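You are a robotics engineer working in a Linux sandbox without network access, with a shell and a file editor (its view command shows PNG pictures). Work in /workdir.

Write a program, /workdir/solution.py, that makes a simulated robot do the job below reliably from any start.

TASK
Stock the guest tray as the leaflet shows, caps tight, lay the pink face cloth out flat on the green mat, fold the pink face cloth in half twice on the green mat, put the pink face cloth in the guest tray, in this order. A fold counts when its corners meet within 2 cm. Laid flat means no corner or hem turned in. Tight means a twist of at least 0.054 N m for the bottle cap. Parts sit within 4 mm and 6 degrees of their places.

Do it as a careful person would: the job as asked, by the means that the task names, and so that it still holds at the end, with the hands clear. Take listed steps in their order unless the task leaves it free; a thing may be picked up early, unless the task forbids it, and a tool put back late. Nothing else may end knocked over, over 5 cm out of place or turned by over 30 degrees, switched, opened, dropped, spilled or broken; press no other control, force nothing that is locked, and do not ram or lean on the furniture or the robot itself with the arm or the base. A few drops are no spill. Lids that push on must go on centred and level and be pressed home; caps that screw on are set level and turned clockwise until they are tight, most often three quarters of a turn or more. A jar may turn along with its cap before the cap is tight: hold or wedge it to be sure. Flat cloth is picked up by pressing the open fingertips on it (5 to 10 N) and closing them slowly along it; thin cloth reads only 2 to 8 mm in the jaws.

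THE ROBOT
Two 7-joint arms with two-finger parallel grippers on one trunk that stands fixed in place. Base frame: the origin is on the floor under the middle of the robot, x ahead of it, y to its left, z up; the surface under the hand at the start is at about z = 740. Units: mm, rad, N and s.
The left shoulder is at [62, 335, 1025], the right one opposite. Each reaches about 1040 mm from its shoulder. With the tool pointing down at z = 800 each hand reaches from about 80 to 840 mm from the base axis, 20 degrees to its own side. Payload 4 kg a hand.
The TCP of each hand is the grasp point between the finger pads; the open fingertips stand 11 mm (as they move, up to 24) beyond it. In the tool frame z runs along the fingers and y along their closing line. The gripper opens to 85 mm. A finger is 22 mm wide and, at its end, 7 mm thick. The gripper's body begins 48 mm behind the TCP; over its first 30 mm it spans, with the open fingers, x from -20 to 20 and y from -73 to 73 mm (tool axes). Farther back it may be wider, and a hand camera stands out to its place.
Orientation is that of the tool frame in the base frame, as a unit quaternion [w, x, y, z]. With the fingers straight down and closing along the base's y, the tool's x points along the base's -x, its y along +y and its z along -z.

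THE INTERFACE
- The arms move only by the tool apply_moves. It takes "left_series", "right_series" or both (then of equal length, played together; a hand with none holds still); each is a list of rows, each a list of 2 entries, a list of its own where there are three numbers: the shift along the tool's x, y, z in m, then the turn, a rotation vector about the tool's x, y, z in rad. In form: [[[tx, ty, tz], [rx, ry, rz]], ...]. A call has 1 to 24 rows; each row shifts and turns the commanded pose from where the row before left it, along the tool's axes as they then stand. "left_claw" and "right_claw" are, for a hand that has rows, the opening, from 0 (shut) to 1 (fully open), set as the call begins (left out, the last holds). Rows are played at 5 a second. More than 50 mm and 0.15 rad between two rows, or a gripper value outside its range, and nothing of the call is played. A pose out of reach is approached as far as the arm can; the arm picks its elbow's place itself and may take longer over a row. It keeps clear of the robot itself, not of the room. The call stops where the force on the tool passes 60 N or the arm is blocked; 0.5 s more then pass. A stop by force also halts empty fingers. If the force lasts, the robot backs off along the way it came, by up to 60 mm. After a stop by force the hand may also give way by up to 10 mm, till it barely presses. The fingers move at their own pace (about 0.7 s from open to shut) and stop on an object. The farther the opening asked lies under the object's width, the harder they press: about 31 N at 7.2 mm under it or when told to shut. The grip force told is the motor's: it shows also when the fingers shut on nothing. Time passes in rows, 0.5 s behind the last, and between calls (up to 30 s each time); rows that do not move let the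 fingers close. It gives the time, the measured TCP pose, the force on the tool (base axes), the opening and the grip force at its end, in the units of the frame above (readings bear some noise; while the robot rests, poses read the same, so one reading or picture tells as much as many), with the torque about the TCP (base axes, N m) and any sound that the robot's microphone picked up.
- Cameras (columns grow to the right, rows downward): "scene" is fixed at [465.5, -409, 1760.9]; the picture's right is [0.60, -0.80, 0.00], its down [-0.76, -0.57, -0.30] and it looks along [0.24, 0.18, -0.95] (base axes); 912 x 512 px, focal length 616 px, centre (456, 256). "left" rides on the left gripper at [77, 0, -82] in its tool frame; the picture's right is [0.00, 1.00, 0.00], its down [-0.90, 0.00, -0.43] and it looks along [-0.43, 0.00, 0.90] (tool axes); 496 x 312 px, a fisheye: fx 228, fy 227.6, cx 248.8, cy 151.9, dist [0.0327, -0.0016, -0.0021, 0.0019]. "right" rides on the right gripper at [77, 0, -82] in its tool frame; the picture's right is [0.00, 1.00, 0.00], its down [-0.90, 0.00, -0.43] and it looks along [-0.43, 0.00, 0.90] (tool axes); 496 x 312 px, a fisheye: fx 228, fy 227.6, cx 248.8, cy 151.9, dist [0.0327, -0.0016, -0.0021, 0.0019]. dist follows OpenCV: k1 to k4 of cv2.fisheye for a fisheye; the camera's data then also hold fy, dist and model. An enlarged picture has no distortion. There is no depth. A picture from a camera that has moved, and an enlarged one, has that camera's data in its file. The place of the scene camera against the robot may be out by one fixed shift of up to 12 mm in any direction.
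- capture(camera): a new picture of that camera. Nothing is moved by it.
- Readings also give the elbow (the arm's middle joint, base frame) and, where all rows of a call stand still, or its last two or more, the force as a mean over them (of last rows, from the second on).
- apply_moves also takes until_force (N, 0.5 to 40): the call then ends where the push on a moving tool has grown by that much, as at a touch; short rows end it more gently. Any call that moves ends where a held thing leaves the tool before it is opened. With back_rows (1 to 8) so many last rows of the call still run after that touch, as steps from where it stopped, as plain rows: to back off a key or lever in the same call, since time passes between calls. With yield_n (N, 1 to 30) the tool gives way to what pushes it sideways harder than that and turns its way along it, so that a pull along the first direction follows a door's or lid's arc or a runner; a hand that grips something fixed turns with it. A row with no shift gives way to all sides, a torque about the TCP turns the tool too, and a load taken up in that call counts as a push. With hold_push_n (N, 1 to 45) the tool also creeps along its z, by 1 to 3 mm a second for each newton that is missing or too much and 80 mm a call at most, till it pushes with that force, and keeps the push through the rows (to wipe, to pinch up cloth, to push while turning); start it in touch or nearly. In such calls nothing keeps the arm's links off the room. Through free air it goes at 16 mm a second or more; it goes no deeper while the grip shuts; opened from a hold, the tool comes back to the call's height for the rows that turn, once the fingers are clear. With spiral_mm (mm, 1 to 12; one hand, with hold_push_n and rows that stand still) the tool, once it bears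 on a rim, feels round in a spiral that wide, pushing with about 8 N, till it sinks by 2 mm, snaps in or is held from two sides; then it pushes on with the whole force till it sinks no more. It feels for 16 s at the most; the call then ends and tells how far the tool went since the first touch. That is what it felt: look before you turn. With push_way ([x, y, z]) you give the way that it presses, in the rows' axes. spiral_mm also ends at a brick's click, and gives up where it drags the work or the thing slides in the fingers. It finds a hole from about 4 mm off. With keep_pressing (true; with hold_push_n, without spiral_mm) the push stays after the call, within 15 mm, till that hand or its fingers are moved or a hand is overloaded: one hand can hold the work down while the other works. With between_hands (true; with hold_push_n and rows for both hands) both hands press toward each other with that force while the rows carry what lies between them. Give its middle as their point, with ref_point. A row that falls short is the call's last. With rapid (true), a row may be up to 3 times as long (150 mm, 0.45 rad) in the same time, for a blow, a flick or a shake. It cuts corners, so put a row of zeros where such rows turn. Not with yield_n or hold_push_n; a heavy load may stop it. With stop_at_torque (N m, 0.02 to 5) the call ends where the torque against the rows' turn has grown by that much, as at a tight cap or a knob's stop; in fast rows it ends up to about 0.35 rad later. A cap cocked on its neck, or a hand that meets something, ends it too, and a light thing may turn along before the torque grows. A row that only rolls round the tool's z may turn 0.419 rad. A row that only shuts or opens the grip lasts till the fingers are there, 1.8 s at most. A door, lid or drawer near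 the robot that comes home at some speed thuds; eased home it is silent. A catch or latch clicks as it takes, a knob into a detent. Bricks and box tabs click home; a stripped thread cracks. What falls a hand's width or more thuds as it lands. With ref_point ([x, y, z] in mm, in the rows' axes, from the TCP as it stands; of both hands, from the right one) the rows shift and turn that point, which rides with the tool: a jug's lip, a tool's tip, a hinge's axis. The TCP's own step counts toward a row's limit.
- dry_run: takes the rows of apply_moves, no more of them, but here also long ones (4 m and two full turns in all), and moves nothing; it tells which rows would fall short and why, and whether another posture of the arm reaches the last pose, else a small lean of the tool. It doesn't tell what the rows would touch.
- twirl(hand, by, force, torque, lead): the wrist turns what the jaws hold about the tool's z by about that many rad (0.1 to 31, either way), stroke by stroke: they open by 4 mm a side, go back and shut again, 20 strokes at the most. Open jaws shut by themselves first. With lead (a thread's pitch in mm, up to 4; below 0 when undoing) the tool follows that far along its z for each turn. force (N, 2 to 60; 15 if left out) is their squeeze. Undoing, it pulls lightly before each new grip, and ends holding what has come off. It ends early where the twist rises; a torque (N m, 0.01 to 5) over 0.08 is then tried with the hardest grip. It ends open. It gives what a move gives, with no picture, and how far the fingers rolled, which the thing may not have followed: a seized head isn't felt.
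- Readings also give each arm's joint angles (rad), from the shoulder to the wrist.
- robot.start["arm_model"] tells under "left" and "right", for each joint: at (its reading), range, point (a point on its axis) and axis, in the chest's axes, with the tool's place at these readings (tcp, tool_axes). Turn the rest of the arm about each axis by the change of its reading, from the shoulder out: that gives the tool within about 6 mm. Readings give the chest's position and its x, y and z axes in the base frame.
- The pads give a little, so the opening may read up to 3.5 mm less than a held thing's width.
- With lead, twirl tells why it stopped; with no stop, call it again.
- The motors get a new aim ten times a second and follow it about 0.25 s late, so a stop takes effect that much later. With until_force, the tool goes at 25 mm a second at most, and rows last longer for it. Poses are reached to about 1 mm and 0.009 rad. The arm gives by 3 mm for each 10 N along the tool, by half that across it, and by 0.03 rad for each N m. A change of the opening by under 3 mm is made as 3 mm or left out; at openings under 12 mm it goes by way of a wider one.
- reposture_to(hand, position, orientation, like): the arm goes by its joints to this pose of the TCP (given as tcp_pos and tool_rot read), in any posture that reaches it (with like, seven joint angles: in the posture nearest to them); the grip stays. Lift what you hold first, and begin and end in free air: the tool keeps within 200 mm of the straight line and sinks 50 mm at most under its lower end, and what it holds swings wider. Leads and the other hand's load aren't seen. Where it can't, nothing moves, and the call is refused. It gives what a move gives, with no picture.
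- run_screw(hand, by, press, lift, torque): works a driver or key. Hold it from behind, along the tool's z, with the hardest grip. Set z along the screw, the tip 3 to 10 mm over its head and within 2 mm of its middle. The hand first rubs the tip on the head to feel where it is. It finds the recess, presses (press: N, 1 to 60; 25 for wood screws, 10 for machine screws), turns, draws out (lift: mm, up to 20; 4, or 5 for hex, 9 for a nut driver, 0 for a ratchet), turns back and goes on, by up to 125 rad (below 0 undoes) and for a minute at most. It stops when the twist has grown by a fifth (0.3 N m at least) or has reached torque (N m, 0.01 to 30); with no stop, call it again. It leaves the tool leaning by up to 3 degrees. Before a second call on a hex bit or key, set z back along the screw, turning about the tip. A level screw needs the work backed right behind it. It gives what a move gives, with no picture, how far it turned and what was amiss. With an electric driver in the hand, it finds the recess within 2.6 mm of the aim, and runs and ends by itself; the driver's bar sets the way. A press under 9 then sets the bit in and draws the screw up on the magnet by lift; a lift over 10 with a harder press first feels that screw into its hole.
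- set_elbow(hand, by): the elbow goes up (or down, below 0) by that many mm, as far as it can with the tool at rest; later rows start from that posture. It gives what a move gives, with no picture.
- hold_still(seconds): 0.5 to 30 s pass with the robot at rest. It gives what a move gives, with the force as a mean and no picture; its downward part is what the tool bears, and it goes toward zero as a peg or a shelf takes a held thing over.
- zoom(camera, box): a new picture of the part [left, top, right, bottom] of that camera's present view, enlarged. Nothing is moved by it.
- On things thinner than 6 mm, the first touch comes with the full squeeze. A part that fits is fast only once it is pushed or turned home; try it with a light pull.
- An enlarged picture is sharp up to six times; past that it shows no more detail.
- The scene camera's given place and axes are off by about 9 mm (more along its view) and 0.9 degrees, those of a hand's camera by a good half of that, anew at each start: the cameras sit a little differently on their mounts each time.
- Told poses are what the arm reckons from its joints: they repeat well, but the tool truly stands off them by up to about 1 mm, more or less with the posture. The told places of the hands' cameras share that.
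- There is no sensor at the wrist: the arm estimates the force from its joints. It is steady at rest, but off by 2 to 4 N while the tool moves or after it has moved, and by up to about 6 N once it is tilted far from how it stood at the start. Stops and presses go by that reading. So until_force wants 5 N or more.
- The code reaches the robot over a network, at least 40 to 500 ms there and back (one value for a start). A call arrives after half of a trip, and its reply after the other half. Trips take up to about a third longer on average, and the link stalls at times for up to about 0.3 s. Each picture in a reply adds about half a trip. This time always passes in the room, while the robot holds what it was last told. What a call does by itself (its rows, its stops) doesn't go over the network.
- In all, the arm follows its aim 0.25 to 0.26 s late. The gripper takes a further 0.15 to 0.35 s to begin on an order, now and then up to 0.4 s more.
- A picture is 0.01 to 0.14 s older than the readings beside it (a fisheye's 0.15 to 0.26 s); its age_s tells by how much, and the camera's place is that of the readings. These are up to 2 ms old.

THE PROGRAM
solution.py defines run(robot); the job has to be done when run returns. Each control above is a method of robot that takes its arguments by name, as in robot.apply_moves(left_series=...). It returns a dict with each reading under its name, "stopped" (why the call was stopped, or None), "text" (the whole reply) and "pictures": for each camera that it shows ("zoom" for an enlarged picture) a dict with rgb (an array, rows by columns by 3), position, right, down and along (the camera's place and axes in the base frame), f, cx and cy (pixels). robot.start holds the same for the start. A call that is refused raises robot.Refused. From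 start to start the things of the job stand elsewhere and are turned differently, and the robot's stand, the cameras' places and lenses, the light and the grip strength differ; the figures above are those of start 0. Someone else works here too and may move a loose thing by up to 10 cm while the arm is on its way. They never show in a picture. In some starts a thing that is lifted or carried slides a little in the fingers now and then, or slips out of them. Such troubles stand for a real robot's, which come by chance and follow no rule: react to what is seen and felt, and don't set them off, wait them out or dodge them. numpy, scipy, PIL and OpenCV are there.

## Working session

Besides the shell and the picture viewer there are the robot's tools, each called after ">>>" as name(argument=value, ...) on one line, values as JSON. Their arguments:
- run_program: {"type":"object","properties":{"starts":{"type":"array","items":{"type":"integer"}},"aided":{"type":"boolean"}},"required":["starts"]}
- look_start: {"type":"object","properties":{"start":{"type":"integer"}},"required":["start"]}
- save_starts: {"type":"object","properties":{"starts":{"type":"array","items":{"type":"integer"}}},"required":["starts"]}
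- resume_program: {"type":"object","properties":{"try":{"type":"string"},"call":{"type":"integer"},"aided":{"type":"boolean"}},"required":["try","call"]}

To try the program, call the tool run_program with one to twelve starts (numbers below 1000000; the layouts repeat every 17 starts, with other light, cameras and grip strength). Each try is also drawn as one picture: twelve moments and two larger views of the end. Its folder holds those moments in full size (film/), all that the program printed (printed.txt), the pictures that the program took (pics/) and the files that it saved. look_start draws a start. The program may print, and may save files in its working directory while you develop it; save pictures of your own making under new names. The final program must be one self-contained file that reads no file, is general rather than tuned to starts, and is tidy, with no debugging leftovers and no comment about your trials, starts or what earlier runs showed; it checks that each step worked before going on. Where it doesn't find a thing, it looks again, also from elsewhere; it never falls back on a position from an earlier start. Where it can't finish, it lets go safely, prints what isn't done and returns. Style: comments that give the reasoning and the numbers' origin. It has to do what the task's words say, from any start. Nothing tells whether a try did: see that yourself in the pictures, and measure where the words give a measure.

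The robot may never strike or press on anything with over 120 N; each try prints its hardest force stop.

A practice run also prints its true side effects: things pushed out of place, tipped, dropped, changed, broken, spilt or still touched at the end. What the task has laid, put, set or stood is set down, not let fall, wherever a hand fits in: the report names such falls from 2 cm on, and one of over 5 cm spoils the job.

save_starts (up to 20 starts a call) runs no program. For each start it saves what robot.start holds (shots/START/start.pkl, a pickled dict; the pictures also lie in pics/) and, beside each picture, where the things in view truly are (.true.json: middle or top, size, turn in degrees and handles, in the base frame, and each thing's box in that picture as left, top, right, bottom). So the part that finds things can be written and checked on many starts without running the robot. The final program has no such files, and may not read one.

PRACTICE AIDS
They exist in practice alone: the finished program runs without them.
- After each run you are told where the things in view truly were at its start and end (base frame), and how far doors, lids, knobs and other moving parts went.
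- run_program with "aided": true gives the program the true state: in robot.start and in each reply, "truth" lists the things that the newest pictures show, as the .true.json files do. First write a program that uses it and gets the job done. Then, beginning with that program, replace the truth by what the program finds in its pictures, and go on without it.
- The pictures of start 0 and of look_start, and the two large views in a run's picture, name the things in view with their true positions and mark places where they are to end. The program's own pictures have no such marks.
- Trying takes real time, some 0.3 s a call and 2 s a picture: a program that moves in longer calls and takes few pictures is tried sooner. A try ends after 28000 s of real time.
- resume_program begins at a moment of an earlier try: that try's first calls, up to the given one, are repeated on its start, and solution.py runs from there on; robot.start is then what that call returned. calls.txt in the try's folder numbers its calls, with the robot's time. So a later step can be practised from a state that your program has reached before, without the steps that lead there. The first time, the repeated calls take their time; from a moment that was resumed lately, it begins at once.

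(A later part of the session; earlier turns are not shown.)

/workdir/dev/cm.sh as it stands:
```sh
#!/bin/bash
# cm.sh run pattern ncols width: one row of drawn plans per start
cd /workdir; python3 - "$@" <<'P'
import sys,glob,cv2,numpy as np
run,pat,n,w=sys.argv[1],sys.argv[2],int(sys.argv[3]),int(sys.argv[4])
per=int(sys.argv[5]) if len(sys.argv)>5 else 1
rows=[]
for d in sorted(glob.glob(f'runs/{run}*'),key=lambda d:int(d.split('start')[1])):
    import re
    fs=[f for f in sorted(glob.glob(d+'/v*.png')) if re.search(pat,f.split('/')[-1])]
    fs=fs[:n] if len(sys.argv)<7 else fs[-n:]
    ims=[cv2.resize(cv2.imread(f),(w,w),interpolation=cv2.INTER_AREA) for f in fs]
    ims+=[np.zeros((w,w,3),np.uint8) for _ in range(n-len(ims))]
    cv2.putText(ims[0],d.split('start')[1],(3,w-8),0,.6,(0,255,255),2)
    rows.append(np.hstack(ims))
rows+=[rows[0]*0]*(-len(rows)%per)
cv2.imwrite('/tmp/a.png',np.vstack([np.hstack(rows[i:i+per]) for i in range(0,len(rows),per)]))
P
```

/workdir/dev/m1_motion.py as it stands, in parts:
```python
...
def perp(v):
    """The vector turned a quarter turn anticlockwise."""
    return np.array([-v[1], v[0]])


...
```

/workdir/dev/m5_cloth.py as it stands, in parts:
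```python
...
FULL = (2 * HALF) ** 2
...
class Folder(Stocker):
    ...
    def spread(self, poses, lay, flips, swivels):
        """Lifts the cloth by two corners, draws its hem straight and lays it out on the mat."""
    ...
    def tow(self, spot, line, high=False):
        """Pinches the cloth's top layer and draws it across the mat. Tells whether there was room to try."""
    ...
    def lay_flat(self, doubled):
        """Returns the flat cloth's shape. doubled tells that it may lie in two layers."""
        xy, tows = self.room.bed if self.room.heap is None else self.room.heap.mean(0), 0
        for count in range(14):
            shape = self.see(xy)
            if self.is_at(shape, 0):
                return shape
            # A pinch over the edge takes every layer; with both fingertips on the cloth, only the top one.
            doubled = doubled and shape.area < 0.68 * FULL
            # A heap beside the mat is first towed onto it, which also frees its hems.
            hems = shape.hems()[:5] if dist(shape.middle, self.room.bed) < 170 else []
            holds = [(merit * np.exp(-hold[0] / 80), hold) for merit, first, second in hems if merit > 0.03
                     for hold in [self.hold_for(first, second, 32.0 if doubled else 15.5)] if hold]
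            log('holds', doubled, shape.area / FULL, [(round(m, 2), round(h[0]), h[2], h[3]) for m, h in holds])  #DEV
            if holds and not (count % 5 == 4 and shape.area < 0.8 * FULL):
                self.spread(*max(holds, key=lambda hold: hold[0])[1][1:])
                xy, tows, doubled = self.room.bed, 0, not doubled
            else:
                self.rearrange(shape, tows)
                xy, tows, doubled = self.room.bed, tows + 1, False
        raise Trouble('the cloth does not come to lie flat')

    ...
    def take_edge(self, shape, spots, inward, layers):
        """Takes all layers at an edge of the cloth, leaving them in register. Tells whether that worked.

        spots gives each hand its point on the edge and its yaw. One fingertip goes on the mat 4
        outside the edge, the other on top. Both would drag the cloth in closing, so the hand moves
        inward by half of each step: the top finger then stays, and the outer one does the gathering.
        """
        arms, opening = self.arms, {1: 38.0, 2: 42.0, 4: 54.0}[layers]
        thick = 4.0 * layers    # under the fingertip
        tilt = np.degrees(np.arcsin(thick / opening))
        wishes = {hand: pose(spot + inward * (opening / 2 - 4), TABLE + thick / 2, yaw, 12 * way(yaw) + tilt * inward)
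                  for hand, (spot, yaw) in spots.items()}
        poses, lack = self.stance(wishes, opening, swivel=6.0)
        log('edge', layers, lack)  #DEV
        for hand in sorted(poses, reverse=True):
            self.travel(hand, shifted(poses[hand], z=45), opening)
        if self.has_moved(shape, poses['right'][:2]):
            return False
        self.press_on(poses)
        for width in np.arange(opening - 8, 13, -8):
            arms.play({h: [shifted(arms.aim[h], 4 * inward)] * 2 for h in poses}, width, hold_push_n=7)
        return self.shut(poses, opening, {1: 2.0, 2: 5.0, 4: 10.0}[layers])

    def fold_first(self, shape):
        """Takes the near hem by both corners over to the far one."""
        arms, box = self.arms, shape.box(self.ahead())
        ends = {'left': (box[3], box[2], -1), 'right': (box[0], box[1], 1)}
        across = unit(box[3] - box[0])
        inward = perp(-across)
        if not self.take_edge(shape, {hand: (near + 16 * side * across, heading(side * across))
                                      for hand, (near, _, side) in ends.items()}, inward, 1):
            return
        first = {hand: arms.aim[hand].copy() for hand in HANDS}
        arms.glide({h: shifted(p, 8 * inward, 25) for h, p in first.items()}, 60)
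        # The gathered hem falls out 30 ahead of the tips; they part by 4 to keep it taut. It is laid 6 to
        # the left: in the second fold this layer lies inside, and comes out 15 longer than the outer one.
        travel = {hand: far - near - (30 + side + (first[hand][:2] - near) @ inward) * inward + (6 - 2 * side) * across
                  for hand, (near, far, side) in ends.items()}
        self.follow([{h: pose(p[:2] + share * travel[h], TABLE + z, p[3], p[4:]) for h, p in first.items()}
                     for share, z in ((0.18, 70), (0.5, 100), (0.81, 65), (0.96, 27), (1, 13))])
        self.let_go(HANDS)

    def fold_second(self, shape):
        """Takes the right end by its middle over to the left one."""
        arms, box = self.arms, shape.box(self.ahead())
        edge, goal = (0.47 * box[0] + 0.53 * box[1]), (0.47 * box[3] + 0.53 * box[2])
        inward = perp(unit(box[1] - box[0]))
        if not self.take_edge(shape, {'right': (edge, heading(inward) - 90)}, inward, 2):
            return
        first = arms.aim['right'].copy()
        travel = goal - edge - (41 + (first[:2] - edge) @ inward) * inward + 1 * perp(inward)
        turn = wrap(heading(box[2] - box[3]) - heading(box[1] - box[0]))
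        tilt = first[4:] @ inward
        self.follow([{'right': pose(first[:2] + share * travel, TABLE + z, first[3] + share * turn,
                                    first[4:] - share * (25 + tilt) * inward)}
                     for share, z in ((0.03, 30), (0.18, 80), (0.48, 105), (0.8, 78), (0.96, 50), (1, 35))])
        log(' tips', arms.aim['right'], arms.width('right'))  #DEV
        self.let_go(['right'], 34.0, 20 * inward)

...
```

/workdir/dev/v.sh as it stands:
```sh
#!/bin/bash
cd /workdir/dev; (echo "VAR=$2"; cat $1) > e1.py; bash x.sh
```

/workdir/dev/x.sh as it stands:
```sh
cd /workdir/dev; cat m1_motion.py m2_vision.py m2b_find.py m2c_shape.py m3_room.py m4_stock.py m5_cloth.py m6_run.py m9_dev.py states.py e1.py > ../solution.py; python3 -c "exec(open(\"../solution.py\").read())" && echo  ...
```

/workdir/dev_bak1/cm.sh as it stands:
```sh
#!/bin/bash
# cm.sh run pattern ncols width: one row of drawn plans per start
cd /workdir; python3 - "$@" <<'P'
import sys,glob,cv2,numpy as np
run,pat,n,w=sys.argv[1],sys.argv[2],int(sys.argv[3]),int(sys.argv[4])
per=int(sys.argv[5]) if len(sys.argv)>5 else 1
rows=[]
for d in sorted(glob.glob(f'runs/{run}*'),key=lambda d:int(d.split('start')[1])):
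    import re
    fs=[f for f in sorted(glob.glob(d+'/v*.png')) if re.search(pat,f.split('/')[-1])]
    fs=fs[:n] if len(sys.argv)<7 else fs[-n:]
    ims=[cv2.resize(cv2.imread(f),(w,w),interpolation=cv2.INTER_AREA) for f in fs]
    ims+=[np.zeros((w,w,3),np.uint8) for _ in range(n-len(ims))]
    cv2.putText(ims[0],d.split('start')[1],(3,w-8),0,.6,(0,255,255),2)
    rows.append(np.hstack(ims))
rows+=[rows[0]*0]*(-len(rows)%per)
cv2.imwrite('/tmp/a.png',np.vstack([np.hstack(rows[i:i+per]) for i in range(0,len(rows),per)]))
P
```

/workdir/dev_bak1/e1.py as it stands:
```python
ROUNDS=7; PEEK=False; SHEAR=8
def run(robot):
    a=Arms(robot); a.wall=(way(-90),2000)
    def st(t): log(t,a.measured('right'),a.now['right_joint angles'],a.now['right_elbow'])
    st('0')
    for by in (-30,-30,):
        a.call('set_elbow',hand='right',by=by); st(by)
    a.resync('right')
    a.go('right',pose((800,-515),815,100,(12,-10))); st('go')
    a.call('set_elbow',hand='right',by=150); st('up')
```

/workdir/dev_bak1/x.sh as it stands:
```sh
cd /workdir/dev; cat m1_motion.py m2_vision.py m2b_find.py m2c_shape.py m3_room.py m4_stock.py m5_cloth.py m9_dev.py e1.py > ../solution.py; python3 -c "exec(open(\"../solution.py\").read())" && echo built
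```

```bash
cd /workdir; python3 - <<'E'
import re
p='dev/m5_cloth.py'; s=open(p).read()
s=s.replace("(6 - 2 * side) * across","(3.5 - 2 * side) * across").replace("(0.96, 27), (1, 13))","(0.96, 28), (1, 16))")
s=s.replace("(41 + (first[:2] - edge) @ inward) * inward + 1 * perp(inward)","(34.5 + (first[:2] - edge) @ inward) * inward - 1 * perp(inward)")
s=s.replace("{1: 38.0, 2: 42.0, 4: 54.0}","{1: 38.0, 2: 42.0, 4: 50.0}")
s=s.replace("""            if holds and not (count % 5 == 4 and shape.area < 0.8 * FULL):
                self.spread(*max(holds, key=lambda hold: hold[0])[1][1:])
""","""            merit, hold = max(holds, key=lambda hold: hold[0], default=(0.0, None))
            # Doubtful hems may lead round in a circle, so every fifth round breaks it with a tow.
            if hold and (merit > 0.4 or count % 5 < 4):
                self.spread(*hold[1:])
""")
open(p,'w').write(s)
E
grep -n "perp(inward)" dev/m5_cloth.py; cat dev/m2c_shape.py; cat dev/sl.sh
```

```text
273:        travel = goal - edge - (34.5 + (first[:2] - edge) @ inward) * inward - 1 * perp(inward)


# ---------------------------------------------------------------- the cloth in pictures

def fit_line(points, toward):
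    """A point on the line through the points, and its direction, which runs about this way."""
    middle = points.mean(0)
    along = np.linalg.svd(points - middle, full_matrices=False)[2][0]
    return middle, along * np.sign(along @ toward)


def crossing(first, second):
    (p, u), (q, v) = first, second
    return p + u * ((q - p) @ perp(v)) / (u @ perp(v) + 1e-9)


class Corner:
    """A sharp point of the outline, and how likely it is one of the cloth's own corners."""

    def __init__(self, outline, at):
        self.at = at
        sides = [outline[(at + sign * np.arange(5, 50)) % len(outline)] for sign in (1, -1)]
        lines = [fit_line(side[:25], side[24] - side[0]) for side in sides]
        bend = max(np.std(side @ perp(fit_line(side, side[-1] - side[0])[1])) for side in sides)
        self.angle = (heading(lines[1][1]) - heading(lines[0][1])) % 360
        self.inward = heading(lines[0][1]) + self.angle / 2
        blunt = dist(crossing(*lines), outline[at])
        self.xy = crossing(*lines) if blunt < 6 else outline[at]
        # An own corner is square and sharp, between straight hems; where folds meet it is round.
        flaws = ((self.angle - 92) / 30, max(blunt - 2.5, 0) / 1.8, max(bend - 0.5, 0) / 1.2)
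        self.merit = max(float(np.exp(-np.sum(np.square(flaws)))), 0.02)

    def spot(self, inside):
        """Where to pinch: this far inside both hems."""
        return self.xy + way(self.inward) * inside * min(1 / np.sin(np.radians(self.angle / 2)), 2.0)


class Shape:
    """The cloth as one picture shows it."""

    def __init__(self, plan, outline):
        self.plan, self.outline, self.area = plan, evened(outline), area(outline)
        moments = cv2.moments(outline.astype(np.float32))
        self.middle = np.array([moments['m10'], moments['m01']]) / moments['m00']

    def corners(self):
        ring, angle = self.outline, 0
        for k in (10, 20):
            on, back = np.roll(ring, -k, 0) - ring, np.roll(ring, k, 0) - ring
            angle = angle + np.degrees(np.arctan2(*back.T[::-1]) - np.arctan2(*on.T[::-1])) % 360 / 2
        sharp = (angle == ndimage.minimum_filter1d(angle, 31, mode='wrap')) & (angle < 135)
        return [Corner(ring, at) for at in np.flatnonzero(sharp)]

    def hems(self):
        """Pairs of corners, anticlockwise, that may be the ends of one hem: (merit, first, second)."""
        corners, count, found = self.corners(), len(self.outline), []
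        for first in corners:
            for second in corners:
                length, span = (second.at - first.at) % count, dist(first.xy, second.xy)
                if 130 < span < 2 * HALF + 12:
                    # A hem that waves up and down looks short; one that is hidden in part, long.
                    miss = (length - 2 * HALF) / (45 if length < 2 * HALF else 70)
                    between = sum(1 - 0.6 * c.angle / 135 for c in corners if 0 < (c.at - first.at) % count < length)
                    fit = max(np.exp(-miss ** 2 - between), 0.1 * span / (2 * HALF))
                    found.append((first.merit * second.merit * fit, first, second))
        return sorted(found, key=lambda hem: -hem[0])

    def box(self, ahead):
        """The four-sided figure that fits best: near right, far right, far left and near left."""
        turn = cv2.minAreaRect(self.outline.astype(np.float32))[2]
        turn, lines = ahead + wrap(turn - ahead, 90), []
        for normal in way(turn + np.array([180, 270, 0, 90])).T:
            out, along = self.outline @ normal, self.outline @ perp(normal)
            side = self.outline[(out > out.max() - 35) & (along > along.min() + 20) & (along < along.max() - 20)]
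            for slack in (12, 5, 3):
                lines_now = fit_line(side, perp(normal))
                miss = np.abs((side - lines_now[0]) @ perp(lines_now[1]))
                side = side[miss <= max(slack, np.median(miss))]
            lines.append(lines_now)
        return np.array([crossing(lines[i], lines[(i + 1) % 4]) for i in range(4)])

    def dents(self, box):
        """How far the outline strays from the box, at its worst."""
        edges = np.vstack(np.linspace(box, np.roll(box, -1, 0), 60))
        apart = np.linalg.norm(edges[:, None] - self.outline[::2], axis=2)
        return float(max(apart.min(0).max(), apart.min(1).max()))


def side_lengths(box):
    """Those of the right, far, left and near side."""
    return np.linalg.norm(np.roll(box, -1, 0) - box, axis=1)
#!/bin/bash
# sl.sh run pattern: short logs
for d in /workdir/runs/$1*; do echo "== ${d##*start}"; grep -E "$2" $d/log.txt | grep -v "changed by as much" | sed -e 's/\.0\+\b//g' -e 's/, /,/g' -e 's/np.float64//g' | cut -c1-${3:-150}; done
```

```bash
cd /workdir; cat dev/m2_vision.py dev/m2b_find.py
```

```text
# ---------------------------------------------------------------- pictures

CAMERA_AT = np.array([77.0, 0.0, -82.0])    # a hand's camera in the tool frame


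class View:
    """A picture with its camera. fix is the mount's error: a shift and a turn in camera axes."""

    def __init__(self, picture, fix):
        self.picture = picture
        self.rgb = picture['rgb']
        told = np.column_stack([picture['right'], picture['down'], picture['along']])
        self.place = np.asarray(picture['position'], float) + told @ fix[:3]
        self.axes = told @ Rotation.from_rotvec(np.radians(fix[3:])).as_matrix()
        self.focal = np.array([picture['f'], picture.get('fy', picture['f'])])
        self.centre = np.array([picture['cx'], picture['cy']]) - 0.5    # pixel 0 spans 0 to 1
        self.fisheye = picture.get('model') == 'fisheye'

    def bend(self, angle):
        k, t = self.picture['dist'], angle ** 2
        return angle * (1 + t * (k[0] + t * (k[1] + t * (k[2] + t * k[3]))))

    def pixel(self, points):
        d = (np.asarray(points, float) - self.place) @ self.axes
        if self.fisheye:
            r = np.hypot(d[..., 0], d[..., 1]) + 1e-9
            scale = self.bend(np.minimum(np.arctan2(r, d[..., 2]), 1.5)) / r
        else:
            scale = 1 / np.maximum(d[..., 2], 1e-3)
        return self.centre + self.focal * d[..., :2] * scale[..., None]

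    def ray(self, pixels):
        d = (np.asarray(pixels, float) - self.centre) / self.focal
        if self.fisheye:
            r = np.hypot(d[..., 0], d[..., 1]) + 1e-9
            angle = r.copy()
            for _ in range(6):
                angle = angle + (r - self.bend(angle))
            d = d * (np.tan(angle) / r)[..., None]
        return np.concatenate([d, np.ones_like(d[..., :1])], -1) @ self.axes.T

    def ground(self, pixels, z):
        """Where the pixels' rays meet the level z."""
        ray = self.ray(pixels)
        return self.place[:2] + ray[..., :2] * ((z - self.place[2]) / ray[..., 2:])

    def lifted(self, xy, seen_at, truly_at):
        """Where points that were mapped at one level lie if they truly are at another."""
        share = (self.place[2] - truly_at) / (self.place[2] - seen_at)
        return self.place[:2] + (np.asarray(xy) - self.place[:2]) * share

    def sample(self, points, image=None):
        uv = self.pixel(points).astype(np.float32)
        flat = uv.reshape(len(uv), -1, 2)
        out = cv2.remap(self.rgb if image is None else image, flat, None, cv2.INTER_LINEAR)
        return out.reshape(uv.shape[:-1] + out.shape[2:])


def at_level(xy, z):
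    xy = np.asarray(xy, float)
    return np.concatenate([xy, np.broadcast_to(z, xy.shape[:-1])[..., None]], -1)


def chroma(rgb):
    """log(red / green) and log(blue / green): these change little with light and shade."""
    logs = np.log(rgb.astype(np.float32) + 4)
    return logs[..., 0] - logs[..., 1], logs[..., 2] - logs[..., 1]


class Plan:
    """A view redrawn as seen from straight above, true for things at the level z."""

    def __init__(self, view, middle, half, z, step=1.0):
        self.view, self.z, self.step = view, z, step
        self.origin = np.asarray(middle[:2], float) - half
        count = int(2 * half / step) + 1
        self.grid = self.origin + step * np.stack(np.meshgrid(*[np.arange(count)] * 2), -1)
        points = at_level(self.grid, z)
        self.rgb = view.sample(points)
        self.seen = view.sample(points, np.full(view.rgb.shape[:2], 255, np.uint8)) == 255
        smooth = cv2.GaussianBlur(self.rgb.astype(np.float32), (0, 0), 0.9)
        self.grey = smooth.mean(2)
        self.red, self.blue = chroma(smooth)
        # Wood, tray, orange and greys all lie on one line in chroma; across it the pink cloth
        # reads about +0.32 and the green mat about -0.35.
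        self.rosy = self.red + 0.6 * self.blue
        self.warm = self.red - self.blue    # along that line: greys 0, wood 0.3, the tray 0.75
        self.lit = self.seen & (self.grey > 0.25 * np.median(self.grey[self.seen], overwrite_input=True)
                                if self.seen.any() else False)

    def index(self, xy):
        return (np.asarray(xy, float) - self.origin) / self.step

    def value(self, image, xy):
        ij = self.index(xy)
        return ndimage.map_coordinates(image.astype(np.float32), [ij[..., 1], ij[..., 0]], order=1)

    def tidy(self, mask, size):
        """Removes specks, then fills cracks, of about this size."""
        k = cv2.getStructuringElement(cv2.MORPH_ELLIPSE, (int(size / self.step) | 1,) * 2)
        mask = cv2.morphologyEx(mask.astype(np.uint8), cv2.MORPH_OPEN, k)
        return cv2.morphologyEx(mask, cv2.MORPH_CLOSE, k) > 0

    def outlines(self, mask, least):
        """The outlines of the mask's patches of at least this area, the largest first."""
        found = cv2.findContours(mask.astype(np.uint8), cv2.RETR_EXTERNAL, cv2.CHAIN_APPROX_NONE)[0]
        lines = [self.origin + self.step * c[:, 0].astype(float) for c in found]
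        return sorted((c for c in lines if area(c) >= least), key=area, reverse=True)

    def pink(self):
        sure = self.tidy(self.lit & (self.rosy > 0.16) & (self.blue > -0.3), 7)
        if not sure.any():
            return sure
        # The white balance follows what fills the picture, so the cut follows the cloth's own hue.
        cut = np.median(self.rosy[sure]) - 0.17
        near = ndimage.binary_dilation(sure, iterations=int(10 / self.step))
        bright = self.grey > 0.3 * np.percentile(self.grey[sure], 75)      # the black fingers may be tinged too
        return self.tidy(self.lit & near & bright & (self.rosy > cut) & (self.blue > -0.35), 2)

    def green(self):
        return self.tidy(self.lit & (self.rosy < -0.15) & (self.red < -0.06) & (self.blue < 0.05), 3)


def area(outline):
    return abs(cv2.contourArea(np.asarray(outline, np.float32)))


def evened(outline):
    """The outline anticlockwise, lightly smoothed, with a point every millimetre."""
    if cv2.contourArea(outline.astype(np.float32), True) < 0:
        outline = outline[::-1]
    ring = ndimage.gaussian_filter1d(outline, 1.0, axis=0, mode='wrap')
    ring = np.vstack([ring, ring[:1]])
    along = np.concatenate([[0], np.cumsum(np.linalg.norm(np.diff(ring, axis=0), axis=1))])
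    at = np.arange(0, along[-1] - 0.5)
    return np.column_stack([np.interp(at, along, ring[:, i]) for i in (0, 1)])


class Eyes:
    """Takes pictures and keeps each camera's mounting error."""

    def __init__(self, arms):
        self.arms = arms
        self.fix = {camera: np.zeros(6) for camera in HANDS}
        self.models = {}

    def capture(self, camera):
        reply = self.arms.robot.capture(camera=camera)
        note_truth(reply)  #DEV
        self.models[camera] = reply['pictures'][camera]
        return View(self.models[camera], self.fix[camera])

    def lens(self, camera):
        """The camera's whole view as it now stands, for aiming an enlargement; no picture."""
        if camera not in self.models:
            return self.capture(camera)
        p = self.arms.measured(camera)
        own = axes(p) @ np.array([[0, -0.902, -0.431], [1, 0, 0], [0, -0.431, 0.902]])
        return View(dict(self.models[camera], position=tcp(p) + axes(p) @ CAMERA_AT,
                         right=own[:, 0], down=own[:, 1], along=own[:, 2]), self.fix[camera])

    def close_up(self, camera, middle, half, z):
        """An enlarged picture that takes in the disc of this radius."""
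        lens = self.lens(camera)
        ring = lens.pixel(at_level(middle[:2] + half * way(np.arange(0, 360, 15)).T, z))
        size = lens.rgb.shape[1::-1]
        low = np.clip(ring.min(0), 0, np.subtract(size, 24))
        high = np.clip(ring.max(0), low + 24, size)
        reply = self.arms.robot.zoom(camera=camera, box=[int(v) for v in (*low, *high)])
        note_truth(reply)  #DEV
        return View(reply['pictures']['zoom'], self.fix[camera])


def vantage(xy, height, yaw, lean):
    """A pose that puts a hand's camera this high straight above a point."""
    p = pose(xy, 0, yaw, lean * way(yaw))
    p[:3] += at_level(xy, TABLE + height) - (tcp(p) + axes(p) @ CAMERA_AT)
    return p


# ---------------------------------------------------------------- round things

def tones(rgb, blur):
    """Log brightness and the two chromas as channels, weighted so that their edges count alike."""
    smooth = cv2.GaussianBlur(rgb.astype(np.float32), (0, 0), blur)
    red, blue = chroma(smooth)
    return np.dstack([0.5 * np.log(smooth.mean(2) + 4), 1.5 * red, blue])


def rim_score(plan, radius):
    """For each cell, how clear an edge runs round it at this radius, from 0 to 1."""
    tone = tones(plan.rgb, 0.8 / plan.step)
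    gy, gx = np.gradient(tone, plan.step, axis=(0, 1))
    total = np.zeros(tone.shape[:2], np.float32)
    angles = np.arange(0, 360, 15)
    for c, s in way(angles).T:
        across = np.linalg.norm(gx * c + gy * s, axis=2)
        along = np.linalg.norm(gy * c - gx * s, axis=2)
        edge = np.clip((across - along) / 0.05, 0, 1).astype(np.float32) * plan.seen
        shift = np.float32([[1, 0, -c * radius / plan.step], [0, 1, -s * radius / plan.step]])
        total += cv2.warpAffine(edge, shift, total.shape[::-1])
    return total / len(angles)


def fit_circle(view, guess, z, radius, slack=2.5):
    """A level circle's middle, from the edge found along 72 spokes, and the share that agree."""
    spokes = way(np.arange(0, 360, 5)).T
    middle = np.asarray(guess, float)
    for reach in (slack, 1.5):
        radii = radius + np.arange(-reach - 1, reach + 1.01, 0.1)
        strip = view.sample(at_level(middle + spokes[:, None] * radii[:, None], z))
        tone = tones(cv2.GaussianBlur(strip.astype(np.float32), (0, 0), 2.5, sigmaY=0.5), 0.5)
        slope = np.linalg.norm(np.gradient(tone, 0.1, axis=1), axis=2)[:, 10:-10]
        found = middle + spokes * radii[10:-10][slope.argmax(1)][:, None]
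        weight = np.clip(slope.max(1) / 0.08, 0, 1)
        fit = least_squares(lambda c: np.append((np.linalg.norm(found - c[:2], axis=1) - c[2]) * weight,
                                                2 * (c[2] - radius)),
                            [*middle, radius], loss='cauchy', f_scale=0.3)
        middle = fit.x[:2]
    miss = np.abs(np.linalg.norm(found - middle, axis=1) - fit.x[2])
    fit_circle.radius = fit.x[2]  #DEV
    return middle, float(np.mean((miss < 0.6) & (weight > 0.3)))


# ---------------------------------------------------------------- the tray and its parts

# The tray as measured in pictures of it; its x points away from the end with the wells.
TRAY_HALF = np.array([130.0, 93.0])
RIM, BLOCK, FLOOR = TABLE + 20, TABLE + 15, TABLE + 5   # rim's top, wells' top, every bottom
INSIDE, INSIDE_HALF = np.array([34.0, 0.0]), np.array([89.0, 86.0])     # the open part
# The leaflet's plan: orange shampoo in the small end well, blue lotion next, soap in the big one.
# The radii are those halfway down the wells' 1 mm chamfers.
WELLS = {'shampoo': ((-92.0, 59.0), 15.75), 'lotion': ((-92.0, 7.0), 15.75), 'soap': ((-92.0, -53.0), 22.75)}
# Each part: its diameter and height, and the radius of the disc on its top by which it is found
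# (a bottle's white seal, the soap's green label).
PARTS = {'shampoo': (30.0, 70.0, 6.7), 'lotion': (30.0, 70.0, 6.7),
         'soap': (44.0, 24.0, 12.7), 'cap': (23.0, 17.0, 10.9)}


class Tray:
    def __init__(self, middle, yaw):
        self.middle, self.yaw = np.asarray(middle, float), float(yaw)

    def at(self, local):
        return self.middle + np.asarray(local, float) @ spin(self.yaw).T

    def local(self, xy):
        return (np.asarray(xy, float) - self.middle) @ spin(self.yaw)

    def well(self, kind):
        return self.at(WELLS[kind][0])

    def corners(self):
        return self.at(TRAY_HALF * [(1, 1), (-1, 1), (-1, -1), (1, -1)])

    def outside(self, xy):
        """The distance beyond the rim; below zero within it."""
        over = np.abs(self.local(xy)) - TRAY_HALF
        return np.linalg.norm(np.maximum(over, 0), axis=-1) + np.minimum(over.max(-1), 0)


def find_tray(view, around, half=420.0):
    """The tray's outline, good to a few mm but not yet which end is which, and its score."""
    plan = Plan(view, around, half, RIM - 4, 4.0)
    ground = plan.lit & (np.abs(plan.rosy) < 0.13)
    if ground.sum() < 2000:
        return None, 0.0
    # The tray is about 0.4 warmer than the counter, which fills most of any wide picture; the
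    # yellow shirt is warmer still. What is hidden counts neither way.
    warm = plan.warm - np.median(plan.warm[ground & (plan.warm > np.percentile(plan.warm[ground], 30))])
    vote = np.where(plan.lit, np.where((warm > 0.15) & (plan.rosy < 0.13) & (plan.rosy > -0.2), 1.0, -1.0), 0.0)
    vote = np.pad(vote.astype(np.float32), 48)
    cells = 4.0 * np.stack(np.meshgrid(*[np.arange(-48, 49)] * 2), -1)
    best = (0.0, None)
    for yaw in range(0, 180, 3):
        beyond = Tray((0, 0), yaw).outside(cells)
        inner, outer = beyond < 0, (beyond >= 0) & (beyond < 24)
        stencil = (inner / inner.sum() - outer / outer.sum()).astype(np.float32) / 2
        score = cv2.matchTemplate(vote, stencil, cv2.TM_CCORR)
        if score.max() > best[0]:
            best = (float(score.max()), Tray(plan.grid[np.unravel_index(score.argmax(), score.shape)], yaw))
    return best[1], best[0]


def fit_rim(view, tray):
    """Snaps the tray's outline to where its colour ends. Returns it and the share that agree."""
    spots, normals = [], []
    for axis, side in ((0, 1), (0, -1), (1, 1), (1, -1)):
        normal = side * np.eye(2)[axis]
        for t in np.linspace(-0.9, 0.9, 30):
            spots.append((normal + t * np.eye(2)[1 - axis]) * TRAY_HALF)
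            normals.append(normal)
    spots, normals = np.array(spots), np.array(normals)
    for reach in (12.0, 4.0):
        out = normals @ spin(tray.yaw).T
        # A side that faces the camera ends at its foot, any other at its top.
        level = np.where(((view.place[:2] - tray.at(spots)) * out).sum(1) > 0, TABLE, RIM - 1)
        steps = np.arange(-reach - 3, reach + 3.01, 0.25)
        line = tray.at(spots)[:, None] + out[:, None] * steps[:, None]
        strip = view.sample(at_level(line, level[:, None])).astype(np.float32)
        red, blue = chroma(cv2.GaussianBlur(strip, (0, 0), 4, sigmaY=0.6))
        drop = -np.gradient(red - blue, 0.25, axis=1)[:, 12:-12]
        found = line[np.arange(len(line)), 12 + drop.argmax(1)]
        weight = np.clip(drop.max(1) / 0.05, 0, 1)
        fit = least_squares(lambda t: ((Tray(t[:2], t[2]).local(found) - spots) * normals).sum(1) * weight,
                            [*tray.middle, tray.yaw], loss='cauchy', f_scale=1.0)
        tray = Tray(fit.x[:2], fit.x[2])
    return tray, float(np.mean((np.abs(fit.fun) < 2.5) & (weight > 0.5)))


def find_circle(view, guess, z, radius, within):
    """The clearest circle of this size near the guess, or None."""
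    plan = Plan(view, guess, radius + within + 3, z, 0.5)
    score = rim_score(plan, radius) * (np.linalg.norm(plan.grid - guess, axis=2) <= within)
    if score.max() < 0.5:
        return None
    best = ndimage.gaussian_filter(score, 1.5)
    middle, agree = fit_circle(view, plan.grid[np.unravel_index(best.argmax(), best.shape)], z, radius)
    return middle if agree > 0.5 else None


def find_well(view, guess, radius, within):
    """A well's middle, or None. Both edges of the chamfer are fitted: one alone misleads by 0.7 mm."""
    rough = find_circle(view, guess, BLOCK, radius, within)
    if rough is None:
        return None
    plan = Plan(view, rough, radius + 5, BLOCK, 0.125)
    slope = np.linalg.norm(np.gradient(np.log(plan.grey + 4), plan.step), axis=0)
    edge = np.log(ndimage.gaussian_filter(slope, 0.7) + 0.03)
    edge -= ndimage.gaussian_filter(edge, 0.5 / plan.step)      # thin lines count, shadows do not
    spokes = way(np.arange(0, 360, 5)).T
    shifts = np.stack(np.meshgrid(*[np.arange(-2.4, 2.41, 0.12)] * 2), -1).reshape(-1, 2)
    scores = []
    for r in radius + np.arange(-0.45, 1.0, 0.15):      # wells differ in their play
        rings = np.vstack([rough + spokes * (r + 0.5), view.lifted(rough + spokes * (r - 0.5), BLOCK - 1, BLOCK)])
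        scores.append(plan.value(edge, rings + shifts[:, None]).sum(1))
    find_well.r = radius - 0.45 + 0.15 * np.max(scores, 1).argmax()  #DEV
    return rough + shifts[np.max(scores, 0).argmax()]


def find_parts(view, kind, around, half, z=None):
    """Where parts of this kind stand upright, the clearest first."""
    _, height, radius = PARTS[kind]
    z = FLOOR + height if z is None else z
    plan = Plan(view, around, half, z, 0.5 if half < 60 else 0.8)
    score = ndimage.gaussian_filter(rim_score(plan, radius), 0.6 / plan.step)
    peaks = (score == ndimage.maximum_filter(score, int(radius / plan.step))) & (score > 0.6)
    spokes = way(np.arange(0, 360, 10)).T
    found = []
    for guess in plan.grid[peaks][np.argsort(-score[peaks])][:40]:
        (red, blue, grey), (red_out, blue_out, grey_out) = (
            [plan.value(channel, guess + r * spokes) for channel in (plan.red, plan.blue, plan.grey)]
            for r in (0.75 * radius, radius + 3))
        red, blue, grey = np.median(red), np.median(blue), np.median(grey)
        plain = abs(red) < 0.2 and abs(blue) < 0.27
        if kind == 'lotion':
            fits = plain and np.mean((red_out < red - 0.2) & (blue_out > blue + 0.12)) > 0.35
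        elif kind == 'shampoo':
            fits = plain and np.mean((red_out > red + 0.35) & (blue_out < blue - 0.75)) > 0.35
        elif kind == 'soap':
            fits = np.mean((red_out > red + 0.12) & (blue_out > blue + 0.1) & (grey_out > 1.3 * grey)) > 0.7
        else:
            bottle = (blue_out > blue + 0.12) | (red_out > red + 0.45)
            fits = (plain and grey < np.median(plan.grey[plan.seen]) and red - blue < 0.22
                    and (z > RIM + 20 or bottle.mean() < 0.3))
        if fits:
            middle, agree = fit_circle(view, guess, z, radius)
            if agree > 0.6 and all(dist(middle, other) > 2 * radius for other in found):
                found.append(middle)
    return found


def find_label(sightings, kind):
    """The heading of a standing bottle's label, or None. It is 140 degrees wide and 22 to 46 up.

    sightings are views from all round, each with the bottle's place as that view shows it.
    """
    around = np.arange(360.0)
    steps, counts = np.zeros(360), np.zeros(360)
    for view, xy in sightings:
        wall = np.array([at_level(xy + PARTS['lotion'][0] / 2 * way(around).T, TABLE + z) for z in range(25, 45)])
        # White stands out in the colour that the bottle lacks; the upper quartile skips the print.
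        white = np.log(np.percentile(view.sample(wall)[..., 0 if kind == 'lotion' else 2], 75, axis=0) + 4)
        facing = np.abs(wrap(around - heading(view.place[:2] - xy))) < 50
        steps += facing * (np.roll(white, -3) - np.roll(white, 3))
        counts += facing
    steps = ndimage.gaussian_filter1d(steps / np.maximum(counts, 1), 2.0, mode='wrap')
    score = np.roll(steps, 70) - np.roll(steps, -70)
    if score.max() < 0.35:
        return None
    # Each edge is placed by itself; their mean is free of any error in the label's width.
    near = score.argmax() + np.arange(-14, 15)
    edges = [np.maximum(sign * steps[(near - sign * 70) % 360], 0) ** 3 for sign in (1, -1)]
    return float(np.mean([near @ edge / edge.sum() for edge in edges if edge.max() > 0.15 ** 3]) % 360)


def border(points, facing, spread):
    """The straight side of a patch that faces about this way, as (normal, offset)."""
    sides = []
    for angle in np.arange(facing - spread, facing + spread + 0.1, 0.5):
        reach = points @ way(angle)
        offset = np.percentile(reach, 99.8)
        sides.append((np.sum(reach > offset - 8), angle, offset))
    _, angle, offset = max(sides)
    return way(angle), offset
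```

```bash
cd /workdir; bash dev/v.sh e_fold.py 0
```

```text
built
```

>>> run_program(starts=[235,236,237,219], aided=true)

```text
start 235: the program ran to its end; ended at 300 s after 155 calls; force stops 0; side effects: none; picture: runs/041_start235/film.png
truly, at the start (base frame, mm): guest tray middle [450.0, -359.0, 750.0], turned 151.0 degrees; little shampoo bottle middle [355.0, -359.0, 780.0], turned 151.0 degrees; little lotion bottle middle [441.0, -407.0, 780.0], turned 151.0 degrees; round soap middle [402.0, -285.0, 757.0], turned 151.0 degrees; bottle cap middle [425.0, -345.0, 753.0], turned 151.0 degrees; bottle cap middle [491.0, -325.0, 753.0], turned 151.0 degrees; pink face cloth middle [819.0, -380.0, 762.0], its own corners [[859.0, -324.0, 743.0], [769.0, -363.0, 743.0], [776.0, -517.0, 743.0], [925.0, -342.0, 744.0]], 33% lying open; green mat top [640.0, -115.0, 740.0], turned -90.0 degrees; guest tray inside top [420.0, -343.0, 745.0], turned 151.0 degrees; yellow t-shirt middle [624.0, 154.0, 763.0], its own corners (two of the hem, then the upper outer ends) [[535.0, 135.0, 742.0], [605.0, 76.0, 755.0], [679.0, 67.0, 751.0], [589.0, 256.0, 741.0]], the middle of its top edge [731.0, 122.0, 754.0], 24% lying open
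truly, at the end (base frame, mm): guest tray middle [439.0, -379.0, 750.0], turned 151.0 degrees; little shampoo bottle middle [344.0, -378.0, 780.0], turned 151.0 degrees; little lotion bottle middle [430.0, -427.0, 780.0], turned 151.0 degrees; round soap middle [391.0, -305.0, 757.0], turned 151.0 degrees; bottle cap middle [414.0, -365.0, 753.0], turned 151.0 degrees; bottle cap middle [480.0, -345.0, 753.0], turned 151.0 degrees; pink face cloth middle [599.0, -180.0, 753.0], its own corners [[667.0, -131.0, 747.0], [632.0, -158.0, 743.0], [681.0, -144.0, 766.0], [676.0, -127.0, 748.0]], 27% lying open; green mat top [640.0, -115.0, 740.0], turned -90.0 degrees; guest tray inside top [409.0, -362.0, 745.0], turned 151.0 degrees; folded blue t-shirt middle [611.0, 394.0, 770.0], turned -89.0 degrees; folded blue t-shirt middle [607.0, 387.0, 750.0], turned -91.0 degrees; yellow t-shirt middle [624.0, 154.0, 763.0], its own corners (two of the hem, then the upper outer ends) [[535.0, 135.0, 742.0], [605.0, 76.0, 755.0], [679.0, 67.0, 751.0], [589.0, 256.0, 741.0]], the middle of its top edge [731.0, 122.0, 754.0], 24% lying open; guest tray leaflet middle [931.0, -40.0, 873.0], turned -84.0 degrees

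start 236: the program ran to its end; ended at 289 s after 142 calls; force stops 0; side effects: none; picture: runs/041_start236/film.png
truly, at the start (base frame, mm): guest tray middle [482.0, -468.0, 750.0], turned 99.0 degrees; little shampoo bottle middle [424.0, -392.0, 780.0], turned 99.0 degrees; little lotion bottle middle [439.0, -490.0, 780.0], turned 99.0 degrees; round soap middle [511.0, -385.0, 757.0], turned 99.0 degrees; bottle cap middle [478.0, -440.0, 753.0], turned 99.0 degrees; bottle cap middle [535.0, -480.0, 753.0], turned 99.0 degrees; pink face cloth middle [772.0, -533.0, 761.0], its own corners [[790.0, -456.0, 749.0], [716.0, -523.0, 743.0], [752.0, -673.0, 743.0], [860.0, -473.0, 745.0]], 34% lying open; green mat top [640.0, -215.0, 740.0], turned -90.0 degrees; guest tray inside top [477.0, -435.0, 745.0], turned 99.0 degrees; yellow t-shirt middle [624.0, 55.0, 763.0], its own corners (two of the hem, then the upper outer ends) [[535.0, 35.0, 742.0], [605.0, -24.0, 755.0], [679.0, -33.0, 751.0], [589.0, 156.0, 741.0]], the middle of its top edge [731.0, 22.0, 754.0], 24% lying open
truly, at the end (base frame, mm): guest tray middle [479.0, -526.0, 750.0], turned 98.0 degrees; little shampoo bottle middle [423.0, -450.0, 780.0], turned 98.0 degrees; little lotion bottle middle [436.0, -548.0, 780.0], turned 98.0 degrees; round soap middle [509.0, -444.0, 757.0], turned 98.0 degrees; bottle cap middle [476.0, -499.0, 753.0], turned 98.0 degrees; bottle cap middle [532.0, -539.0, 753.0], turned 98.0 degrees; pink face cloth middle [606.0, -278.0, 752.0], its own corners [[672.0, -223.0, 746.0], [651.0, -200.0, 745.0], [665.0, -206.0, 751.0], [674.0, -212.0, 760.0]], 28% lying open; green mat top [640.0, -215.0, 740.0], turned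 -90.0 degrees; guest tray inside top [475.0, -493.0, 745.0], turned 98.0 degrees; folded blue t-shirt middle [611.0, 294.0, 770.0], turned -89.0 degrees; folded blue t-shirt middle [607.0, 287.0, 750.0], turned -91.0 degrees; yellow t-shirt middle [624.0, 55.0, 763.0], its own corners (two of the hem, then the upper outer ends) [[535.0, 35.0, 742.0], [605.0, -24.0, 755.0], [679.0, -33.0, 751.0], [589.0, 156.0, 741.0]], the middle of its top edge [731.0, 22.0, 754.0], 24% lying open; guest tray leaflet middle [945.0, -148.0, 873.0], turned -83.0 degrees

start 237: the program ran to its end; ended at 231 s after 121 calls; force stops 0; side effects: none; picture: runs/041_start237/film.png
truly, at the start (base frame, mm): guest tray middle [482.0, -415.0, 750.0], turned -126.0 degrees; little shampoo bottle middle [470.0, -509.0, 780.0], turned -126.0 degrees; little lotion bottle middle [528.0, -430.0, 780.0], turned -126.0 degrees; round soap middle [403.0, -454.0, 757.0], turned -126.0 degrees; bottle cap middle [465.0, -438.0, 753.0], turned -126.0 degrees; bottle cap middle [454.0, -369.0, 753.0], turned -126.0 degrees; pink face cloth middle [748.0, -421.0, 762.0], its own corners [[758.0, -341.0, 744.0], [696.0, -420.0, 743.0], [755.0, -561.0, 743.0], [831.0, -352.0, 744.0]], 33% lying open; green mat top [640.0, -115.0, 740.0], turned -90.0 degrees; guest tray inside top [462.0, -442.0, 745.0], turned -126.0 degrees; yellow t-shirt middle [624.0, 154.0, 763.0], its own corners (two of the hem, then the upper outer ends) [[535.0, 135.0, 742.0], [605.0, 76.0, 755.0], [679.0, 67.0, 751.0], [589.0, 256.0, 741.0]], the middle of its top edge [731.0, 122.0, 754.0], 24% lying open
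truly, at the end (base frame, mm): guest tray middle [442.0, -425.0, 750.0], turned -118.0 degrees; little shampoo bottle middle [443.0, -520.0, 780.0], turned -118.0 degrees; little lotion bottle middle [490.0, -432.0, 780.0], turned -118.0 degrees; round soap middle [369.0, -474.0, 757.0], turned -118.0 degrees; bottle cap middle [428.0, -449.0, 753.0], turned -118.0 degrees; bottle cap middle [407.0, -383.0, 753.0], turned -118.0 degrees; pink face cloth middle [597.0, -167.0, 752.0], its own corners [[670.0, -113.0, 746.0], [681.0, -121.0, 750.0], [681.0, -136.0, 764.0], [671.0, -123.0, 743.0]], 27% lying open; green mat top [640.0, -115.0, 740.0], turned -90.0 degrees; guest tray inside top [426.0, -454.0, 745.0], turned -118.0 degrees; folded blue t-shirt middle [611.0, 394.0, 770.0], turned -89.0 degrees; folded blue t-shirt middle [607.0, 387.0, 750.0], turned -91.0 degrees; yellow t-shirt middle [624.0, 154.0, 763.0], its own corners (two of the hem, then the upper outer ends) [[535.0, 135.0, 742.0], [605.0, 76.0, 755.0], [679.0, 67.0, 751.0], [589.0, 256.0, 741.0]], the middle of its top edge [731.0, 122.0, 754.0], 24% lying open

start 219: the program ran to its end; ended at 237 s after 122 calls; force stops 0; side effects: none; picture: runs/041_start219/film.png
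truly, at the start (base frame, mm): guest tray middle [482.0, -468.0, 750.0], turned 99.0 degrees; little shampoo bottle middle [424.0, -392.0, 780.0], turned 99.0 degrees; little lotion bottle middle [439.0, -490.0, 780.0], turned 99.0 degrees; round soap middle [511.0, -385.0, 757.0], turned 99.0 degrees; bottle cap middle [478.0, -440.0, 753.0], turned 99.0 degrees; bottle cap middle [535.0, -480.0, 753.0], turned 99.0 degrees; pink face cloth middle [772.0, -533.0, 761.0], its own corners [[790.0, -456.0, 749.0], [716.0, -523.0, 743.0], [752.0, -673.0, 743.0], [860.0, -473.0, 745.0]], 34% lying open; green mat top [640.0, -215.0, 740.0], turned -90.0 degrees; guest tray inside top [477.0, -435.0, 745.0], turned 99.0 degrees; yellow t-shirt middle [624.0, 55.0, 763.0], its own corners (two of the hem, then the upper outer ends) [[535.0, 35.0, 742.0], [605.0, -24.0, 755.0], [679.0, -33.0, 751.0], [589.0, 156.0, 741.0]], the middle of its top edge [731.0, 22.0, 754.0], 24% lying open
truly, at the end (base frame, mm): guest tray middle [483.0, -527.0, 750.0], turned 98.0 degrees; little shampoo bottle middle [425.0, -451.0, 780.0], turned 98.0 degrees; little lotion bottle middle [439.0, -549.0, 780.0], turned 98.0 degrees; round soap middle [512.0, -444.0, 757.0], turned 98.0 degrees; bottle cap middle [479.0, -499.0, 753.0], turned 98.0 degrees; bottle cap middle [535.0, -540.0, 753.0], turned 98.0 degrees; pink face cloth middle [607.0, -277.0, 752.0], its own corners [[668.0, -205.0, 748.0], [675.0, -213.0, 756.0], [676.0, -226.0, 764.0], [677.0, -216.0, 743.0]], 26% lying open; green mat top [640.0, -215.0, 740.0], turned -90.0 degrees; guest tray inside top [478.0, -494.0, 745.0], turned 98.0 degrees; folded blue t-shirt middle [611.0, 294.0, 770.0], turned -89.0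 degrees; folded blue t-shirt middle [607.0, 287.0, 750.0], turned -91.0 degrees; yellow t-shirt middle [624.0, 55.0, 763.0], its own corners (two of the hem, then the upper outer ends) [[535.0, 35.0, 742.0], [605.0, -24.0, 755.0], [679.0, -33.0, 751.0], [589.0, 156.0, 741.0]], the middle of its top edge [731.0, 22.0, 754.0], 24% lying open; guest tray leaflet middle [945.0, -148.0, 873.0], turned -83.0 degrees
```

```bash
cd /workdir; bash dev/sl.sh 041 'X|pinch|neat|stowed|^holds|^tow|lacks|MARK|moved' 150; bash dev/cm.sh 041 cloth 8 240
```

```text
== 219
holds False 0.33 []
tow [841.7,-490.4] False
 pinch [('r',5.3,[746,-37,15,-11])]
holds False 0.59 [((0.49),22,0,(0,0)),((0.05),57,0,(0,0)),((0.02),77,180,(0,1))]
 pinch [('l',4.3,[747,-10,24,-4]),('r',4.3,[743,152,5,-3])]
 neat? 0 [0.1,-0.7,-4.4,-0.7] 5.12
MARK stage0 136.70
 moved? 4 12036 9128
 pinch [('l',6.3,[743,-89,7,-12]),('r',5,[743,90,6,12])]
 neat? 1 [-0.8,7.8,-3.9,-3.4] 5.94
X F1 L [-8,8] R [2,10] moved [-4,2] [1,-1]
MARK stage1 177.50
 moved? 0 12584 5744
 pinch [('r',9.6,[745,1,12,12])]
 neat? 2 [0.9,7.6,-0.4,-1.4] 5.71
X F2 [[8,-7],[8,-1],[-2,-1]] z [4,10,18,28] spread 12
MARK stage2 202.90
 moved? 0 12876 2168
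 pinch [('r',14.5,[749,5,14,-18])]
 stowed? -9 [-7.3,2.7]
 neat? 2 [-1.7,-0.8,1.5,4.8] 4.58
X ST [[11,-9],[3,-2],[-10,-1]] z [3,8,16,24] spread 22
== 235
holds False 0.33 []
tow [900.2,-350] False
 pinch [('r',5.5,[747,-33,24,-16])]
holds False 0.43 []
tow [752.3,-114.4] False
 pinch [('r',4.1,[744,90,0,7])]
holds False 0.44 [((0.11),33,0,(0,0)),((0.03),47,0,(0,1)),((0.03),53,0,(0,0)),((0.02),78,180,(0,1))]
 pinch [('l',3.6,[746,-3,14,-1]),('r',5.3,[748,108,-5,13])]
holds False 0.74 [((0.49),56,0,(0,0)),((0.27),37,0,(0,0)),((0.04),67,0,(0,0)),((0.03),47,180,(0,0)),((0.04),10,0,(0,0))]
 pinch [('l',4.3,[748,-12,37,-8]),('r',3.6,[745,173,11,-2])]
 neat? 0 [0,-1.9,-4,0.5] 4.91
MARK stage0 208.10
 moved? 0 12384 10560
 pinch [('l',6.5,[743,-90,7,-12]),('r',4.8,[744,90,7,12])]
 neat? 1 [-2.3,-1.3,-1.8,5.1] 3.35
X F1 L [-7,6] R [-6,7] moved [2,0] [2,0]
MARK stage1 246.30
 moved? 0 12992 6016
 pinch [('r',9.6,[745,2,12,12])]
 neat? 2 [3.8,9.4,9.5,-0.5] 11.01
X F2 [[5,-6],[7,0],[-8,5]] z [3,8,12,25] spread 17
MARK stage2 269.50
 moved? 0 12484 936
 pinch [('r',10.1,[751,4,27,-17])]
 stowed? 10.99 [-2.6,9.9]
X ST [[27,35],[31,44],[14,49]] z [3,7,8,26] spread 54
== 236
holds False 0.33 []
tow [840.7,-493.1] False
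 pinch [('r',4.8,[746,138,14,-13])]
holds False 0.53 [((0.12),17,0,(0,0)),((0.03),63,0,(0,0))]
 pinch [('l',8.8,[745,-32,14,-9]),('r',4,[744,145,2,-1])]
 neat? 0 [-0.5,-5.3,-10.1,0.7] 6.21
holds False 0.97 [((0.55),45,180,(0,0)),((0.17),135,180,(0,1)),((0.57),36,0,(0,0)),((0.55),29,0,(0,0)),((0.1),0,0,(0,0))]
 pinch [('l',4.5,[749,-15,33,-10]),('r',3.5,[746,169,13,-3])]
  lacks [11,1,0,0,0]
 neat? 0 [-2.5,-6.1,-7.4,0.7] 4.35
MARK stage0 187.60
 moved? 0 12032 10492
 pinch [('l',6.5,[744,-91,7,-12]),('r',4,[744,90,7,12])]
 neat? 1 [-2.7,7.6,0.7,-0.4] 13.31
X F1 L [-16,7] R [-4,11] moved [-6,4] [2,0]
MARK stage1 228.30
 moved? 0 12456 6280
 pinch [('r',6.8,[746,1,12,11])]
 neat? 2 [1.3,6.6,7.3,1.7] 9.03
X F2 [[8,-16],[4,-3],[-1,4]] z [4,10,14,24] spread 22
MARK stage2 257.90
 moved? 0 13576 1848
 pinch [('r',12.5,[751,-0,13,-19])]
 stowed? -6 [-7,6.7]
 neat? 2 [5.6,0.7,1.3,10.1] 10.75
X ST [[23,-21],[17,-7],[11,2]] z [6,5,11,20] spread 31
== 237
holds False 0.33 []
tow [813.1,-371] False
 pinch [('r',4.3,[744,-40,8,-7])]
holds False 0.58 [((0.72),17,0,(0,0)),((0.03),75,180,(0,1)),((0.02),53,0,(0,0))]
 pinch [('l',4.3,[745,-21,11,-5]),('r',4,[744,147,8,-5])]
 neat? 0 [-0.1,-1.9,-7.4,0.3] 4.86
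MARK stage0 133.30
 moved? 0 12288 11020
 pinch [('l',5.9,[744,-92,6,-12]),('r',5.9,[744,88,7,11])]
 neat? 1 [0.4,3.4,-4.6,2.3] 3.09
X F1 L [-3,9] R [-2,8] moved [3,-1] [1,-1]
MARK stage1 172.60
 moved? 0 12552 7196
 pinch [('r',8.9,[745,-1,12,11])]
 neat? 2 [4.1,7.3,4.4,-1.2] 6.15
X F2 [[8,-3],[8,3],[-3,3]] z [3,8,14,27] spread 13
MARK stage2 198.80
 moved? 0 12400 528
 pinch [('r',11.2,[752,1,29,-19])]
 stowed? -0 [-0.1,-2.9]
 neat? 2 [8.3,-3.7,1,4.8] 8.59
X ST [[10,-1],[2,10],[-13,10]] z [3,6,10,24] spread 25
```

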